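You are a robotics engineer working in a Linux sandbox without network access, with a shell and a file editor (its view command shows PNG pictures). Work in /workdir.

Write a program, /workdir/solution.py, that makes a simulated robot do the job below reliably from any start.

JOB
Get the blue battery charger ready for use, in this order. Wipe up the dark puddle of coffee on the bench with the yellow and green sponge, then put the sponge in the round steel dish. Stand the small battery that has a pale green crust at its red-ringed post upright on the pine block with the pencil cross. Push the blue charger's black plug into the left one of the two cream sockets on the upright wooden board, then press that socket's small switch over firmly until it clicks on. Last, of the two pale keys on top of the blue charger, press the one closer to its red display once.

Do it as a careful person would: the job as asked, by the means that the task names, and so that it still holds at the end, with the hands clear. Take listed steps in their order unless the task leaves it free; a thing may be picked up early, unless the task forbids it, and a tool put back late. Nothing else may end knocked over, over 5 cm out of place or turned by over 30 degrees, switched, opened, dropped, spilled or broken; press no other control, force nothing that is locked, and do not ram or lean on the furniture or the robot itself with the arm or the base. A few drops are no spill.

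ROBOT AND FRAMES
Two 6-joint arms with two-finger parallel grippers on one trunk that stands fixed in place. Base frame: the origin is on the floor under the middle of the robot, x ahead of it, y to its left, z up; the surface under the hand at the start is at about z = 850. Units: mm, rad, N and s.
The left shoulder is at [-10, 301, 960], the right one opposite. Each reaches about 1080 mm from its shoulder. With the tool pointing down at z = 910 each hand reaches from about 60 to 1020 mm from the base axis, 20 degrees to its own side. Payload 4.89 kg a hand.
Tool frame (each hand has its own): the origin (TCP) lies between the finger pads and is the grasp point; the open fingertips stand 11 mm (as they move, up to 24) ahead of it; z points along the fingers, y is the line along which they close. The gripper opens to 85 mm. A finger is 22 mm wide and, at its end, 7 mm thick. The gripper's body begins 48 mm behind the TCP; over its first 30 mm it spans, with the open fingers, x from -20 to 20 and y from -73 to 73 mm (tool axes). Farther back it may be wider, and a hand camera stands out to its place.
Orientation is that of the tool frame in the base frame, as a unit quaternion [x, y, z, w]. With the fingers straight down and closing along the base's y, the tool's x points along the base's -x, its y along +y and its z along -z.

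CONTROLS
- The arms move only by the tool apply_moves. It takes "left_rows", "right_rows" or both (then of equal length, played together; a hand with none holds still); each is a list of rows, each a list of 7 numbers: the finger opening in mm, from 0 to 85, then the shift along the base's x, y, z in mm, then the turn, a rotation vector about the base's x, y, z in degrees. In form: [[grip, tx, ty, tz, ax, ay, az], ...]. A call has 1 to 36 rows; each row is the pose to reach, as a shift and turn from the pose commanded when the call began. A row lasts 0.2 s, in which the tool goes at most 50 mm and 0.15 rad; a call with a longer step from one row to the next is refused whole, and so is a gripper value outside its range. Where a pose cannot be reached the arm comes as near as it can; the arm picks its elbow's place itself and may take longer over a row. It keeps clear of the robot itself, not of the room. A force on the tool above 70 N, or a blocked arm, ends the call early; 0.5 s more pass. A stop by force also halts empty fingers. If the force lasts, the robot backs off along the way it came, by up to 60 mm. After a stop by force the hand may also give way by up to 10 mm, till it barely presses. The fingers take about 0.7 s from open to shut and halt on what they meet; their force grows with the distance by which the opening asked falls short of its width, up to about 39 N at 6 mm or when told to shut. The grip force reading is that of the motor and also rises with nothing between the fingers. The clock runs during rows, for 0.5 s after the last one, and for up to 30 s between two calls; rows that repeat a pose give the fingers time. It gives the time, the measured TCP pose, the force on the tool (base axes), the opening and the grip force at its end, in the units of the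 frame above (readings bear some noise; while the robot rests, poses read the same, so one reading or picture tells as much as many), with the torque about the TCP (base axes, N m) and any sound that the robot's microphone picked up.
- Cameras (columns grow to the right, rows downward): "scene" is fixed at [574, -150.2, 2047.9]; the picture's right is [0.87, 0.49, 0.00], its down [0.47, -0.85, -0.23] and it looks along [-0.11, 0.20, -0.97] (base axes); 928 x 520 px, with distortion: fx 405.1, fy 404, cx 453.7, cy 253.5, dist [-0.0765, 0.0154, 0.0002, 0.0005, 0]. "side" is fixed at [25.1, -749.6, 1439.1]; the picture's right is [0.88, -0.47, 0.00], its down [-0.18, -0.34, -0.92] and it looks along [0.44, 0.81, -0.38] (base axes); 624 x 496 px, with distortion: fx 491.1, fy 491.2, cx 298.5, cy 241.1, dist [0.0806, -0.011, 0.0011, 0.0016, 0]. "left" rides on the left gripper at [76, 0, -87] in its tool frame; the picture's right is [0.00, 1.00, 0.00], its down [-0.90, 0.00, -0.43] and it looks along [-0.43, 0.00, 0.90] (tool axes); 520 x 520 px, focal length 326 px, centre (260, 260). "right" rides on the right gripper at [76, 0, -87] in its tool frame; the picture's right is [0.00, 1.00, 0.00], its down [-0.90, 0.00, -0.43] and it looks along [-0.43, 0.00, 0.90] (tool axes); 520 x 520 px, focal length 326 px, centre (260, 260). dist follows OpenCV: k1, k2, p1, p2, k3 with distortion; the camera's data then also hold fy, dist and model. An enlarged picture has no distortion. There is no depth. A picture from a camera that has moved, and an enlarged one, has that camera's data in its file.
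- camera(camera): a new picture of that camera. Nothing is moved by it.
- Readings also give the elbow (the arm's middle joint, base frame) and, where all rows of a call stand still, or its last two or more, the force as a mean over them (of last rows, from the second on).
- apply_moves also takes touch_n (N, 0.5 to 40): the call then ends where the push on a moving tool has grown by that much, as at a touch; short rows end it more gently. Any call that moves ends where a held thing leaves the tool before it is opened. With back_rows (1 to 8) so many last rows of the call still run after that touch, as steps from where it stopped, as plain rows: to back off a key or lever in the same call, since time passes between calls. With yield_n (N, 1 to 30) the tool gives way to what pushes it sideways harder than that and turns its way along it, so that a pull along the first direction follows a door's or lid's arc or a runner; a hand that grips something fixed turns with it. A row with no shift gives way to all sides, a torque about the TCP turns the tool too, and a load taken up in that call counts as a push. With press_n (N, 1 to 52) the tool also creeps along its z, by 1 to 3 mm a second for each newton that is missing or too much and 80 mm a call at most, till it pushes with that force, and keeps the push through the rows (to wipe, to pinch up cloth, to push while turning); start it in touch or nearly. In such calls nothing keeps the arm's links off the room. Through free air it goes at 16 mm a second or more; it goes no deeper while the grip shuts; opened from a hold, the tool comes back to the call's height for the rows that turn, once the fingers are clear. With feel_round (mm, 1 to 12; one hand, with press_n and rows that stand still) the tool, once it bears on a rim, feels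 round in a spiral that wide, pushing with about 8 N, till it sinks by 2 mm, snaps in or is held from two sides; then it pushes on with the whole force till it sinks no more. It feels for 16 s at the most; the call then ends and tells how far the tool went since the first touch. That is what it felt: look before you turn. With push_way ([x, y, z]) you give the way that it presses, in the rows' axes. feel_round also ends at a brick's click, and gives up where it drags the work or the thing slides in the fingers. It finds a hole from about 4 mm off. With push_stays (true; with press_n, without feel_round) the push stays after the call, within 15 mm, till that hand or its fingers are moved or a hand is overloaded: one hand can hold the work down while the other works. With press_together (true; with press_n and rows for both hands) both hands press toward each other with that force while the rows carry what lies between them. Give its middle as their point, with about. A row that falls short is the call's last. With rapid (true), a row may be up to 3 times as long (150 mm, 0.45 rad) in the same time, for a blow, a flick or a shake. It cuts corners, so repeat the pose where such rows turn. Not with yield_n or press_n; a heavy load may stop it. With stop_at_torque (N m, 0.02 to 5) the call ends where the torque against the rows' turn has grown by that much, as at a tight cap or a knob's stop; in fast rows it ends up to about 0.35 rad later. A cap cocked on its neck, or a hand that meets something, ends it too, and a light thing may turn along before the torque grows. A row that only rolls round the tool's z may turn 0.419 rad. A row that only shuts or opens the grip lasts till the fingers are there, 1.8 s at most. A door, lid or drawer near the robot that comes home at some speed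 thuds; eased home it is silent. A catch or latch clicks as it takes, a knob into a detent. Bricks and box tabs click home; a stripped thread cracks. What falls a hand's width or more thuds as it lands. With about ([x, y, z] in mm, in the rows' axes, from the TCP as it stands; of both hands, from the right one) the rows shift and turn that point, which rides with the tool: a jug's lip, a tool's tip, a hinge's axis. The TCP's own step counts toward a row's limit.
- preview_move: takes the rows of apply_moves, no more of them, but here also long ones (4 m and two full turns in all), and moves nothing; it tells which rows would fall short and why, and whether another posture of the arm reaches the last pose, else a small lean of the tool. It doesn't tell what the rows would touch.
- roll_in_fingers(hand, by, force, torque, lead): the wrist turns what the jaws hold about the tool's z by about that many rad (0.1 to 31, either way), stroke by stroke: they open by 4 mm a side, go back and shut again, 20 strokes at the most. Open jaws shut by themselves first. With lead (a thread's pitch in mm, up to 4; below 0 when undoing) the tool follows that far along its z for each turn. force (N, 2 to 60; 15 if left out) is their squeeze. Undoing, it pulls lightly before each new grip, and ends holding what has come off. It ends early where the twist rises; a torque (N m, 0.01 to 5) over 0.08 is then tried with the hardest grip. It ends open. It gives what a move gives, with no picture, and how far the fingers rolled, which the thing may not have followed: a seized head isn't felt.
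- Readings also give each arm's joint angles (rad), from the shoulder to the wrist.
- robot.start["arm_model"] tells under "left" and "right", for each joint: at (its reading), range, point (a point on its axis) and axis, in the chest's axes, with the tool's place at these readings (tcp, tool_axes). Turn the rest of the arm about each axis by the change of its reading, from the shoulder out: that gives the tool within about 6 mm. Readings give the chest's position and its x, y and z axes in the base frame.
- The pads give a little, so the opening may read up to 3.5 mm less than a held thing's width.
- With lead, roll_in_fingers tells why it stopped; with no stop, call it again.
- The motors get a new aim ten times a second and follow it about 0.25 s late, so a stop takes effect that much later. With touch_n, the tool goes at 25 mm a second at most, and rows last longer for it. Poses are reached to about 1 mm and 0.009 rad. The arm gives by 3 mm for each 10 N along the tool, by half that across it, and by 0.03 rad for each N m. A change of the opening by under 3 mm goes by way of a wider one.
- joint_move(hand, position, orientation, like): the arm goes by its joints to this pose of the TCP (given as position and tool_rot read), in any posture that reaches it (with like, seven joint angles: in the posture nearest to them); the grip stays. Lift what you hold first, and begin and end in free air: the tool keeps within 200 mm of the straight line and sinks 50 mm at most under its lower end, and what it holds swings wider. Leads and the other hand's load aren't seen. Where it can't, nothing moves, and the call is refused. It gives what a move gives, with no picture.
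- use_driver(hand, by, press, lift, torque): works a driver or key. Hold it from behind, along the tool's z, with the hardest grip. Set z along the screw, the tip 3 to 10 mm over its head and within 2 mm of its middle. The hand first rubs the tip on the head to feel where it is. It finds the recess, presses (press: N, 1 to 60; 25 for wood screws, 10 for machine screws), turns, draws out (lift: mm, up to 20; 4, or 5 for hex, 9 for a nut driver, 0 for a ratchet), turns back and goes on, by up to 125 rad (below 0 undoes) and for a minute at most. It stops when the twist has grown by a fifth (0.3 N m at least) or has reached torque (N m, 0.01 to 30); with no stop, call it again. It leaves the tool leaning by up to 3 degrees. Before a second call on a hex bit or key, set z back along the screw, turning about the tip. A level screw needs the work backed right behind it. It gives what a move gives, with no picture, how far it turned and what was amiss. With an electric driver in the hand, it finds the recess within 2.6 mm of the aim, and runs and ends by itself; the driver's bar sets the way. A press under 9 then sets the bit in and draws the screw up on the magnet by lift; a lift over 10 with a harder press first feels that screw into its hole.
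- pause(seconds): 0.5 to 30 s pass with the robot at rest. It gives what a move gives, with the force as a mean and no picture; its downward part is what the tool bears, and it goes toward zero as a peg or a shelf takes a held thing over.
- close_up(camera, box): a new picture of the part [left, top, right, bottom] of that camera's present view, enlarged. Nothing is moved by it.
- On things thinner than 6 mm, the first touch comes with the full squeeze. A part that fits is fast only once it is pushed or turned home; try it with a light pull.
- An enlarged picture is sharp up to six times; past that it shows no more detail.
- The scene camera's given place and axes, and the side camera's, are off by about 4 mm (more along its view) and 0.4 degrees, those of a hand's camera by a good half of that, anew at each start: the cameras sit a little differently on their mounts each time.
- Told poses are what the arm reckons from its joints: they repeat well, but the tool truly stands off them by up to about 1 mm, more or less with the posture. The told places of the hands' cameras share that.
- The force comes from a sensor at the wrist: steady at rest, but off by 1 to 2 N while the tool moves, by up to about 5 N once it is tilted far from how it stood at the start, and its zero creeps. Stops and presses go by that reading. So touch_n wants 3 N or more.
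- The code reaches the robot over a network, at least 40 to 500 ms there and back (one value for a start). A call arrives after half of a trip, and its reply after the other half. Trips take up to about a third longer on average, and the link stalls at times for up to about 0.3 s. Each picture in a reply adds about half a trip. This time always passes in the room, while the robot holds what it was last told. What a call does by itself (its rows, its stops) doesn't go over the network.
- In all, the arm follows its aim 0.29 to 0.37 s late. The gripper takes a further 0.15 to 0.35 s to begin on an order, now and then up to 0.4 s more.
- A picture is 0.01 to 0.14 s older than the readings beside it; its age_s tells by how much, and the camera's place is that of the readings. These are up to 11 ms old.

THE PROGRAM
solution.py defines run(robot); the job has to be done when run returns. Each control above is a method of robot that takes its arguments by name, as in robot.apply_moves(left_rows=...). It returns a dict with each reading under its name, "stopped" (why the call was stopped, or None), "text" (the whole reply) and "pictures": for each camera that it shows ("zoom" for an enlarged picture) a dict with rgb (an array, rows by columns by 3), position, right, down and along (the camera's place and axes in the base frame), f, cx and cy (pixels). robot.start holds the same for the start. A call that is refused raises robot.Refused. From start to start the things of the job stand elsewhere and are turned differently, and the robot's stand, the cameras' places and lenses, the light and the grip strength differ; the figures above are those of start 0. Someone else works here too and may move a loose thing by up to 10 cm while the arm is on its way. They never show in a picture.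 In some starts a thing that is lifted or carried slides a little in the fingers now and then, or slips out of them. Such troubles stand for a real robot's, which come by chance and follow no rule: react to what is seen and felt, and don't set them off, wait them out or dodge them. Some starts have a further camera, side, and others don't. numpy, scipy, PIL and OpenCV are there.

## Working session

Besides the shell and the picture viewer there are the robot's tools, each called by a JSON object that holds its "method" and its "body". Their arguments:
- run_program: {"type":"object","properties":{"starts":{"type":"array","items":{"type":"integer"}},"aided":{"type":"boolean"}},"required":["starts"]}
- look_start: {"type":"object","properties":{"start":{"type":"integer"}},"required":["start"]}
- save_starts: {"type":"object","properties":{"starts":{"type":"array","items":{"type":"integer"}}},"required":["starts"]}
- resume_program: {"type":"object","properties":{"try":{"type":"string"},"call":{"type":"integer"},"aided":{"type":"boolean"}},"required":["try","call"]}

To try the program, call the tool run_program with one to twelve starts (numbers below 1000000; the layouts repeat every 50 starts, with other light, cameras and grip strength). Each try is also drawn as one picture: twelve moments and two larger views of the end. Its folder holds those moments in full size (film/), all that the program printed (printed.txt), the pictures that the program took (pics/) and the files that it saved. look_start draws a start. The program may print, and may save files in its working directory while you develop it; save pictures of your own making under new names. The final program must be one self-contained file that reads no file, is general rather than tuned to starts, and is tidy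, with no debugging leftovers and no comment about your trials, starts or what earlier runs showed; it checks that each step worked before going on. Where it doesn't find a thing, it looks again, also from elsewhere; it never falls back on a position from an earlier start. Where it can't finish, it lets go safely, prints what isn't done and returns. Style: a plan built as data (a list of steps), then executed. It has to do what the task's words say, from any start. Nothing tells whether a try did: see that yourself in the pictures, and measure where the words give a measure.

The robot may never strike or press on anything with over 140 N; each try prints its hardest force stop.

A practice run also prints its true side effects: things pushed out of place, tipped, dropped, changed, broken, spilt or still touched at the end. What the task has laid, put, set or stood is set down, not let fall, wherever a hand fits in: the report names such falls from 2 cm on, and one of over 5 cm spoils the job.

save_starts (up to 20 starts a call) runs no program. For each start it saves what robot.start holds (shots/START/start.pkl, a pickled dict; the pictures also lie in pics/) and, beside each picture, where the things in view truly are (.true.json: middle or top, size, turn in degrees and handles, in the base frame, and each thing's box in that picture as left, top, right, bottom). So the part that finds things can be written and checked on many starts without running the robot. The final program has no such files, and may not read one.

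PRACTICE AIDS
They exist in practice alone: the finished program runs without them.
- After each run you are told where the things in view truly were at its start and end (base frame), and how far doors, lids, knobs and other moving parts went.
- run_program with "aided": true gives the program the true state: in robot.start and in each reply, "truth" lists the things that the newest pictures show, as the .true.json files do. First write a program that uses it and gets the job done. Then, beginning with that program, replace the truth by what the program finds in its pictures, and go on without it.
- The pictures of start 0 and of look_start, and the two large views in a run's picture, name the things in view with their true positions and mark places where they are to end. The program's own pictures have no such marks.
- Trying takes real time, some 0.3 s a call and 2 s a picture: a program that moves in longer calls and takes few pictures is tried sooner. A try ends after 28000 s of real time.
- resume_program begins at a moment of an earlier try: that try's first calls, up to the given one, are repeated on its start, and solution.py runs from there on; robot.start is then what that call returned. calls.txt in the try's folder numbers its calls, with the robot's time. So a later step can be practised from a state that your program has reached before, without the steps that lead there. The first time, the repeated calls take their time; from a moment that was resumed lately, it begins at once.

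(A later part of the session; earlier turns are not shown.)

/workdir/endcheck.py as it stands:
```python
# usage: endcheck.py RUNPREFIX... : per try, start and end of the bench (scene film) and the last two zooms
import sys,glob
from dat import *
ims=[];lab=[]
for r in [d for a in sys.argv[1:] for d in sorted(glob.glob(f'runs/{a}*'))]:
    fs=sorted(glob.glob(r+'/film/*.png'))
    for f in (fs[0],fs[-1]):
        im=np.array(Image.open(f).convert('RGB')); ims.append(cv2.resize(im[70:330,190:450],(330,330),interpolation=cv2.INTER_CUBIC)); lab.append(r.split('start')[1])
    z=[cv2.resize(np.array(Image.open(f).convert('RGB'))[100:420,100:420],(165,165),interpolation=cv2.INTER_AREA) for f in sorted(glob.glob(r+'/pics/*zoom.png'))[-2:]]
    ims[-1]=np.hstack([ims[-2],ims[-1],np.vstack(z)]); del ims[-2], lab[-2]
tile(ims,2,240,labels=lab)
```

View /workdir/v/a.png

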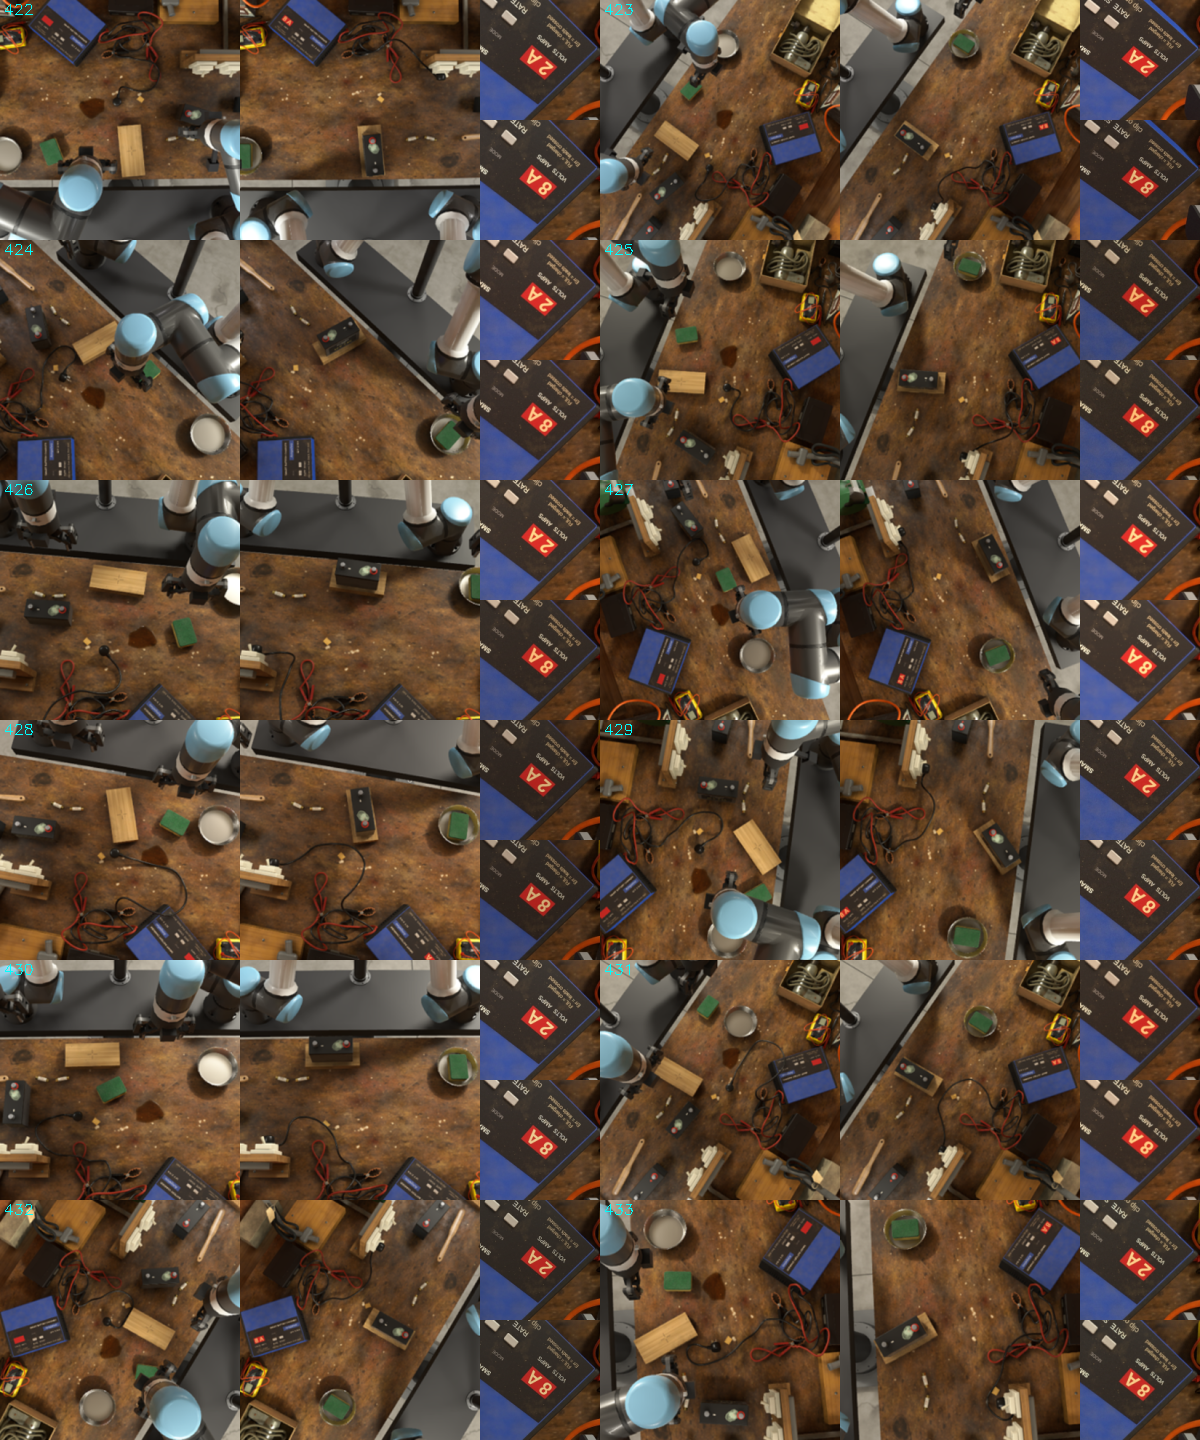

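{"method": "run_program", "body": {"starts": [434,435,436,437,438]}}

```text
start 434: the program ran to its end; ended at 375 s after 166 calls; force stops 0; side effects: none; picture: runs/034_start434/film.png
truly, at the start (base frame, mm): sponge middle [276.0, 154.0, 866.0]; steel parts dish middle [291.0, 431.0, 871.0], turned 84.0 degrees; gate battery middle [499.0, -315.0, 897.0], turned -96.0 degrees; marked pine block middle [279.0, -35.0, 867.0], turned -109.0 degrees; blue charger plug middle [569.0, -113.0, 871.0], turned -22.0 degrees; inner bench outlet middle [648.0, -250.0, 1003.0], turned -90.0 degrees; inner bench outlet switch middle [625.0, -245.0, 1033.0], turned to 0.0 degrees (shut 0.0, open 48.0); rate key middle [781.0, 274.0, 940.0], slid to -0.0 (shut 0.0, open 2.0); outer bench outlet switch middle [625.0, -345.0, 1033.0], turned to 0.0 degrees (shut 0.0, open 48.0); cartridge fuse middle [384.0, -170.0, 857.0], turned -80.0 degrees; cartridge fuse middle [384.0, -245.0, 857.0], turned -105.0 degrees
truly, at the end (base frame, mm): sponge middle [297.0, 431.0, 880.0]; steel parts dish middle [291.0, 431.0, 871.0], turned 84.0 degrees; gate battery middle [278.0, -38.0, 932.0], turned -109.0 degrees; marked pine block middle [279.0, -35.0, 867.0], turned -109.0 degrees; blue charger plug middle [626.0, -250.0, 979.0], turned -90.0 degrees; inner bench outlet middle [648.0, -250.0, 1003.0], turned -90.0 degrees; inner bench outlet switch middle [625.0, -255.0, 1033.0], turned to 48.0 degrees (shut 0.0, open 48.0); rate key middle [781.0, 274.0, 940.0], slid to -0.0 (shut 0.0, open 2.0); spray bottle trigger middle [275.0, -673.0, 1075.0], turned to -0.0 degrees (shut 0.0, open 20.0); outer bench outlet switch middle [625.0, -345.0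, 1033.0], turned to 0.0 degrees (shut 0.0, open 48.0); wire brush middle [400.0, -500.0, 870.0], turned -85.0 degrees; alarm battery middle [510.0, -500.0, 897.0], turned -98.0 degrees; degreaser spray middle [275.0, -710.0, 985.0], turned -90.0 degrees; cartridge fuse middle [384.0, -245.0, 857.0], turned -105.0 degrees
truly, parts that move: inner bench outlet switch turns from 0 (shut) to 48 (open) degrees: 0 at the start, 0 to 48 on the way, 48 at the end; rate key slides from 0 (shut) to 2 (open) mm: -0 at the start, -0 to -0 on the way, -0 at the end; outer bench outlet switch turns from 0 (shut) to 48 (open) degrees: 0 at the start, 0 to 0 on the way, 0 at the end; spray bottle trigger turns from 0 (shut) to 20 (open) degrees: -0 at the start, -0 to -0 on the way, -0 at the end; drill trigger slides from 0 (shut) to 7 (open) mm: -0 at the start, -0 to -0 on the way, -0 at the end; start key slides from 0 (shut) to 2 (open) mm: -0 at the start, -0 to -0 on the way, -0 at the end; blue charger black clamp lever turns from 0 (shut) to 28 (open) degrees: -0 at the start, -0 to -0 on the way, -0 at the end; blue charger red clamp lever turns from 0 (shut) to 28 (open) degrees: -0 at the start, -0 to -0 on the way, -0 at the end
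The job is done.

start 435: the program ran to its end; ended at 349 s after 156 calls; force stops 0; side effects: none; picture: runs/034_start435/film.png
truly, at the start (base frame, mm): sponge middle [371.0, 232.0, 866.0]; steel parts dish middle [335.0, 429.0, 871.0], turned 148.0 degrees; gate battery middle [471.0, -217.0, 897.0], turned 86.0 degrees; marked pine block middle [379.0, 68.0, 867.0], turned -80.0 degrees; blue charger plug middle [521.0, 46.0, 871.0], turned 93.0 degrees; inner bench outlet middle [648.0, -200.0, 1003.0], turned -90.0 degrees; inner bench outlet switch middle [625.0, -195.0, 1033.0], turned to 0.0 degrees (shut 0.0, open 48.0); rate key middle [781.0, 324.0, 940.0], slid to -0.0 (shut 0.0, open 2.0); outer bench outlet switch middle [625.0, -295.0, 1033.0], turned to 0.0 degrees (shut 0.0, open 48.0); cartridge fuse middle [384.0, -120.0, 857.0], turned -80.0 degrees
truly, at the end (base frame, mm): sponge middle [338.0, 428.0, 880.0]; steel parts dish middle [335.0, 429.0, 871.0], turned 148.0 degrees; gate battery middle [380.0, 64.0, 932.0], turned 100.0 degrees; marked pine block middle [379.0, 68.0, 867.0], turned -80.0 degrees; blue charger plug middle [626.0, -200.0, 979.0], turned -90.0 degrees; inner bench outlet middle [648.0, -200.0, 1003.0], turned -90.0 degrees; inner bench outlet switch middle [625.0, -205.0, 1033.0], turned to 48.0 degrees (shut 0.0, open 48.0); rate key middle [781.0, 324.0, 940.0], slid to -0.0 (shut 0.0, open 2.0); spray bottle trigger middle [275.0, -623.0, 1075.0], turned to -0.0 degrees (shut 0.0, open 20.0); outer bench outlet switch middle [625.0, -295.0, 1033.0], turned to 0.0 degrees (shut 0.0, open 48.0); wire brush middle [400.0, -450.0, 870.0], turned -85.0 degrees; alarm battery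 middle [510.0, -450.0, 897.0], turned -98.0 degrees; degreaser spray middle [275.0, -660.0, 985.0], turned -90.0 degrees
truly, parts that move: inner bench outlet switch turns from 0 (shut) to 48 (open) degrees: 0 at the start, 0 to 48 on the way, 48 at the end; rate key slides from 0 (shut) to 2 (open) mm: -0 at the start, -0 to -0 on the way, -0 at the end; outer bench outlet switch turns from 0 (shut) to 48 (open) degrees: 0 at the start, 0 to 0 on the way, 0 at the end; start key slides from 0 (shut) to 2 (open) mm: -0 at the start, -0 to -0 on the way, -0 at the end; blue charger black clamp lever turns from 0 (shut) to 28 (open) degrees: -0 at the start, -0 to -0 on the way, -0 at the end; blue charger red clamp lever turns from 0 (shut) to 28 (open) degrees: -0 at the start, -0 to -0 on the way, -0 at the end; multimeter dial turns from 0 (shut) to 180 (open) degrees: 0 at the start, 0 to 0 on the way, 0 at the end; spray bottle trigger turns from 0 (shut) to 20 (open) degrees: -0 at the start, -0 to -0 on the way, -0 at the end
The job is done.

start 436: the program ran to its end; ended at 353 s after 154 calls; force stops 0; side effects: none; picture: runs/034_start436/film.png
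truly, at the start (base frame, mm): sponge middle [462.0, -13.0, 866.0]; steel parts dish middle [418.0, 408.0, 871.0], turned -50.0 degrees; gate battery middle [472.0, -197.0, 897.0], turned -97.0 degrees; marked pine block middle [327.0, 33.0, 867.0], turned -85.0 degrees; blue charger plug middle [579.0, 7.0, 872.0], turned -40.0 degrees; inner bench outlet middle [648.0, -250.0, 1003.0], turned -90.0 degrees; inner bench outlet switch middle [625.0, -245.0, 1033.0], turned to 0.0 degrees (shut 0.0, open 48.0); rate key middle [781.0, 274.0, 940.0], slid to -0.0 (shut 0.0, open 2.0); outer bench outlet switch middle [625.0, -345.0, 1033.0], turned to 0.0 degrees (shut 0.0, open 48.0); cartridge fuse middle [384.0, -170.0, 857.0], turned -80.0 degrees; cartridge fuse middle [384.0, -245.0, 857.0], turned -105.0 degrees; wood chip middle [543.0, -45.0, 852.0], turned -120.0 degrees
truly, at the end (base frame, mm): sponge middle [421.0, 408.0, 880.0]; steel parts dish middle [418.0, 408.0, 871.0], turned -50.0 degrees; gate battery middle [329.0, 30.0, 932.0], turned -85.0 degrees; marked pine block middle [327.0, 33.0, 867.0], turned -85.0 degrees; blue charger plug middle [626.0, -250.0, 979.0], turned -90.0 degrees; inner bench outlet middle [648.0, -250.0, 1003.0], turned -90.0 degrees; inner bench outlet switch middle [625.0, -255.0, 1033.0], turned to 48.0 degrees (shut 0.0, open 48.0); rate key middle [781.0, 274.0, 940.0], slid to -0.0 (shut 0.0, open 2.0); spray bottle trigger middle [275.0, -673.0, 1075.0], turned to -0.0 degrees (shut 0.0, open 20.0); outer bench outlet switch middle [625.0, -345.0, 1033.0], turned to 0.0 degrees (shut 0.0, open 48.0); wire brush middle [400.0, -500.0, 870.0], turned -85.0 degrees; alarm battery middle [510.0, -500.0, 897.0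], turned -98.0 degrees; degreaser spray middle [275.0, -710.0, 985.0], turned -90.0 degrees; cartridge fuse middle [384.0, -245.0, 857.0], turned -105.0 degrees
truly, parts that move: inner bench outlet switch turns from 0 (shut) to 48 (open) degrees: 0 at the start, 0 to 48 on the way, 48 at the end; rate key slides from 0 (shut) to 2 (open) mm: -0 at the start, -0 to -0 on the way, -0 at the end; outer bench outlet switch turns from 0 (shut) to 48 (open) degrees: 0 at the start, 0 to 0 on the way, 0 at the end; start key slides from 0 (shut) to 2 (open) mm: -0 at the start, -0 to -0 on the way, -0 at the end; blue charger black clamp lever turns from 0 (shut) to 28 (open) degrees: -0 at the start, -0 to -0 on the way, -0 at the end; blue charger red clamp lever turns from 0 (shut) to 28 (open) degrees: -0 at the start, -0 to -0 on the way, -0 at the end; drill trigger slides from 0 (shut) to 7 (open) mm: -0 at the start, -0 to -0 on the way, -0 at the end; multimeter dial turns from 0 (shut) to 180 (open) degrees: 0 at the start, 0 to 0 on the way, 0 at the end
The job is done.

start 437: the program ran to its end; ended at 336 s after 155 calls; force stops 0; side effects: none; picture: runs/034_start437/film.png
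truly, at the start (base frame, mm): sponge middle [286.0, 131.0, 866.0]; steel parts dish middle [383.0, 386.0, 871.0], turned 158.0 degrees; gate battery middle [472.0, -228.0, 897.0], turned 95.0 degrees; marked pine block middle [351.0, -51.0, 867.0], turned 157.0 degrees; blue charger plug middle [552.0, 13.0, 871.0], turned 103.0 degrees; inner bench outlet middle [648.0, -250.0, 1003.0], turned -90.0 degrees; inner bench outlet switch middle [625.0, -245.0, 1033.0], turned to 0.0 degrees (shut 0.0, open 48.0); rate key middle [781.0, 274.0, 940.0], slid to -0.0 (shut 0.0, open 2.0); outer bench outlet switch middle [625.0, -345.0, 1033.0], turned to 0.0 degrees (shut 0.0, open 48.0); cartridge fuse middle [384.0, -170.0, 857.0], turned -80.0 degrees; cartridge fuse middle [384.0, -245.0, 857.0], turned -105.0 degrees
truly, at the end (base frame, mm): sponge middle [386.0, 383.0, 880.0]; steel parts dish middle [383.0, 386.0, 871.0], turned 158.0 degrees; gate battery middle [354.0, -54.0, 932.0], turned 157.0 degrees; marked pine block middle [351.0, -51.0, 867.0], turned 157.0 degrees; blue charger plug middle [626.0, -250.0, 979.0], turned -90.0 degrees; inner bench outlet middle [648.0, -250.0, 1003.0], turned -90.0 degrees; inner bench outlet switch middle [625.0, -255.0, 1033.0], turned to 48.0 degrees (shut 0.0, open 48.0); rate key middle [781.0, 274.0, 940.0], slid to -0.0 (shut 0.0, open 2.0); spray bottle trigger middle [275.0, -673.0, 1075.0], turned to -0.0 degrees (shut 0.0, open 20.0); outer bench outlet switch middle [625.0, -345.0, 1033.0], turned to 0.0 degrees (shut 0.0, open 48.0); wire brush middle [400.0, -500.0, 870.0], turned -85.0 degrees; alarm battery middle [510.0, -500.0, 897.0], turned -98.0 degrees; degreaser spray middle [275.0, -710.0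, 985.0], turned -90.0 degrees; cartridge fuse middle [384.0, -245.0, 857.0], turned -105.0 degrees
truly, parts that move: inner bench outlet switch turns from 0 (shut) to 48 (open) degrees: 0 at the start, 0 to 48 on the way, 48 at the end; rate key slides from 0 (shut) to 2 (open) mm: -0 at the start, -0 to -0 on the way, -0 at the end; outer bench outlet switch turns from 0 (shut) to 48 (open) degrees: 0 at the start, 0 to 0 on the way, 0 at the end; start key slides from 0 (shut) to 2 (open) mm: -0 at the start, -0 to -0 on the way, -0 at the end; blue charger black clamp lever turns from 0 (shut) to 28 (open) degrees: -0 at the start, -0 to -0 on the way, -0 at the end; blue charger red clamp lever turns from 0 (shut) to 28 (open) degrees: -0 at the start, -0 to -0 on the way, -0 at the end; drill trigger slides from 0 (shut) to 7 (open) mm: -0 at the start, -0 to -0 on the way, -0 at the end; spray bottle trigger turns from 0 (shut) to 20 (open) degrees: -0 at the start, -0 to -0 on the way, -0 at the end
The job is done.

start 438: the program ran to its end; ended at 370 s after 159 calls; force stops 0; side effects: none; picture: runs/034_start438/film.png
truly, at the start (base frame, mm): sponge middle [319.0, 238.0, 866.0]; steel parts dish middle [349.0, 449.0, 871.0], turned 104.0 degrees; gate battery middle [486.0, -182.0, 897.0], turned -108.0 degrees; marked pine block middle [308.0, -2.0, 867.0], turned -13.0 degrees; blue charger plug middle [486.0, -14.0, 871.0], turned 6.0 degrees; inner bench outlet middle [648.0, -250.0, 1003.0], turned -90.0 degrees; inner bench outlet switch middle [625.0, -245.0, 1033.0], turned to 0.0 degrees (shut 0.0, open 48.0); rate key middle [781.0, 274.0, 940.0], slid to -0.0 (shut 0.0, open 2.0); outer bench outlet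 switch middle [625.0, -345.0, 1033.0], turned to 0.0 degrees (shut 0.0, open 48.0)
truly, at the end (base frame, mm): sponge middle [353.0, 450.0, 880.0]; steel parts dish middle [349.0, 449.0, 871.0], turned 104.0 degrees; gate battery middle [304.0, -3.0, 932.0], turned 167.0 degrees; marked pine block middle [308.0, -2.0, 867.0], turned -13.0 degrees; blue charger plug middle [626.0, -250.0, 979.0], turned -90.0 degrees; inner bench outlet middle [648.0, -250.0, 1003.0], turned -90.0 degrees; inner bench outlet switch middle [625.0, -255.0, 1033.0], turned to 48.0 degrees (shut 0.0, open 48.0); rate key middle [781.0, 274.0, 940.0], slid to -0.0 (shut 0.0, open 2.0); spray bottle trigger middle [275.0, -673.0, 1075.0], turned to -0.0 degrees (shut 0.0, open 20.0); outer bench outlet switch middle [625.0, -345.0, 1033.0], turned to 0.0 degrees (shut 0.0, open 48.0); alarm battery middle [510.0, -500.0, 897.0], turned -98.0 degrees; wire brush middle [400.0, -500.0, 870.0], turned -85.0 degrees; degreaser spray middle [275.0, -710.0, 985.0], turned -90.0 degrees; cartridge fuse middle [384.0, -245.0, 857.0], turned -105.0 degrees
truly, parts that move: inner bench outlet switch turns from 0 (shut) to 48 (open) degrees: 0 at the start, 0 to 48 on the way, 48 at the end; rate key slides from 0 (shut) to 2 (open) mm: -0 at the start, -0 to -0 on the way, -0 at the end; outer bench outlet switch turns from 0 (shut) to 48 (open) degrees: 0 at the start, 0 to 0 on the way, 0 at the end; start key slides from 0 (shut) to 2 (open) mm: -0 at the start, -0 to -0 on the way, -0 at the end; blue charger black clamp lever turns from 0 (shut) to 28 (open) degrees: -0 at the start, -0 to -0 on the way, -0 at the end; blue charger red clamp lever turns from 0 (shut) to 28 (open) degrees: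 -0 at the start, -0 to -0 on the way, -0 at the end; drill trigger slides from 0 (shut) to 7 (open) mm: -0 at the start, -0 to -0 on the way, -0 at the end; drill chuck turns from 0 (shut) to 360 (open) degrees: 0 at the start, 0 to 0 on the way, 0 at the end
The job is done.
```

```bash
cd /workdir; python endcheck.py 034_; md5sum solution.py solution_022.py runs/034_start438/solution.py; python tidy.py; echo "--- file access / aids / trial comments:"; grep -nEi "open\(|pickle|truth|\.load\(|imwrite|\.save\(|start [0-9]|trial|debug|TODO" solution.py; echo "--- imports"; grep -nE "^(import|from) " solution.py; echo "--- retries in this file's tries"; grep -H Trying runs/03[0-4]_*/printed.txt | sed 's/runs\/03._//; s/\/printed.txt//' | cut -c1-150; grep -l "The job is done" runs/03[0-4]_*/printed.txt | wc -l; cat src/z_run.py
```

```text
70d0efd0dca1d321bbfd3e70a72f38d1  solution.py
70d0efd0dca1d321bbfd3e70a72f38d1  solution_022.py
70d0efd0dca1d321bbfd3e70a72f38d1  runs/034_start438/solution.py
unused def run
undefined set()
longest [125, 125, 126, 126, 126, 127, 128, 128] 0
[]
--- file access / aids / trial comments:
--- imports
4:import itertools
5:import math
7:import cv2
8:import numpy as np
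9:from scipy import ndimage
10:from scipy.spatial.transform import Rotation
--- retries in this file's tries
start48:Trying to put the sponge in the dish: the dish is no longer where it was.
start403:Trying to stand the battery on the block: the right hand was stopped on its way: stopped in row 6 (right hand): the held thing left the tool;
start412:Trying to stand the battery on the block: the battery does not hang well in the fingers.
start413:Trying to push the plug into the left socket: the left hand missed the plug.
start414:Trying to stand the battery on the block: the fingers met something on their way round the battery.
start415:Trying to stand the battery on the block: the fingers met something on their way round the battery.
start415:Trying to push the plug into the left socket: the plug has turned too far in the fingers.
start418:Trying to stand the battery on the block: the fingers met something on their way round the battery.
start420:Trying to push the plug into the left socket: the right hand fell short of its aim.
start421:Trying to push the plug into the left socket: the plug had to be drawn clear first.
52


# ---------------------------------------------------------------- the plan

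PLAN = [
    {"what": "find the things on the bench", "do": "look_round", "tries": 2},
    {"what": "wipe up the coffee", "do": "wipe_up_coffee", "tries": 5},
    {"what": "put the sponge in the dish", "do": "stow_sponge", "tries": 5},
    {"what": "stand the battery on the block", "do": "stand_battery", "tries": 8},
    {"what": "push the plug into the left socket", "do": "plug_in", "tries": 12},
    {"what": "switch the socket on", "do": "switch_on", "tries": 3},
    {"what": "press the key nearer the display", "do": "press_key", "tries": 3},
    {"what": "see that the sponge and the battery have stayed in place", "do": "see_all_holds", "tries": 3},
    {"what": "take the hands clear", "do": "clear_hands", "tries": 2},
]


def attempt(job, step):
    """Carries out one step of the plan, afresh after each trouble; tells whether it worked."""
    last = None
    for _ in range(step["tries"]):
        try:
            if last:
                job.recover()
            if isinstance(last, NoRoom):
                job.look_afresh()
            getattr(job, step["do"])()
            return True
        except Exception as trouble:        # also a refused call, or a fit that breaks down on a poor picture
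            print(f"Trying to {step['what']}: {trouble}.")
            last = trouble
    return False


def run(robot):
    job = Job(robot)
    for index, step in enumerate(PLAN):
        if not attempt(job, step):
            attempt(job, {"what": "let go safely", "do": "let_go", "tries": 2})
            print("Not done: " + "; ".join(later["what"] for later in PLAN[index:]) + ".")
            return
    print("The job is done.")
```

View /workdir/v/a.png

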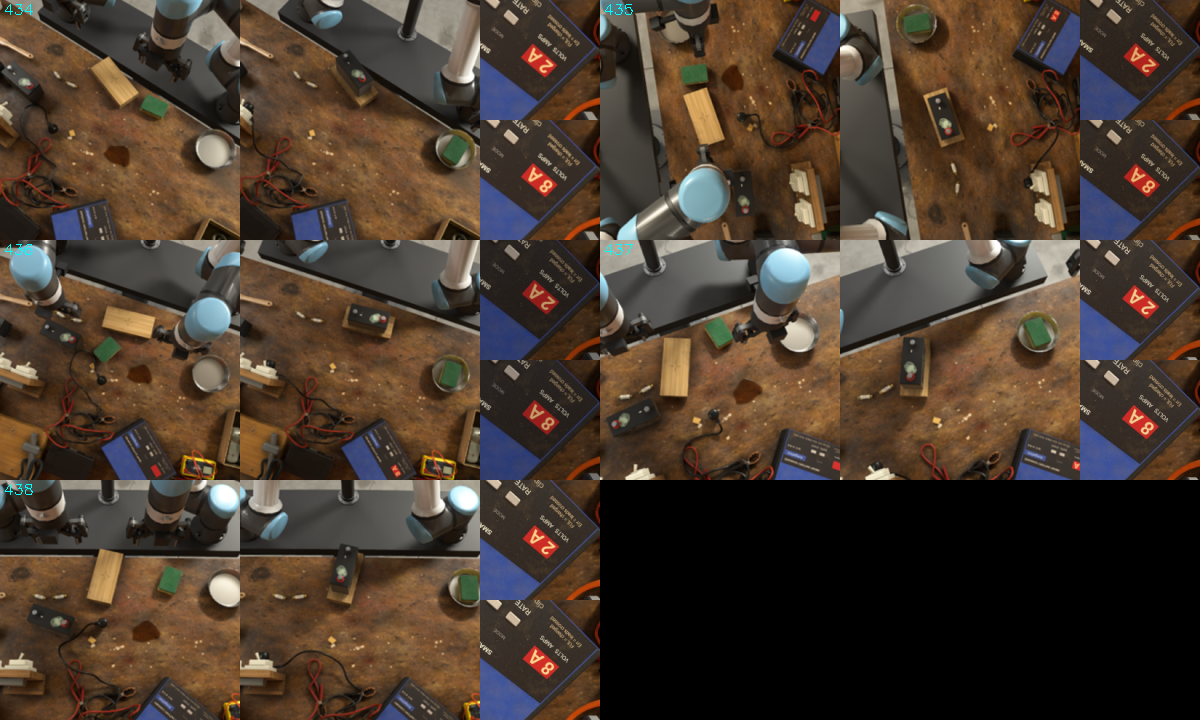

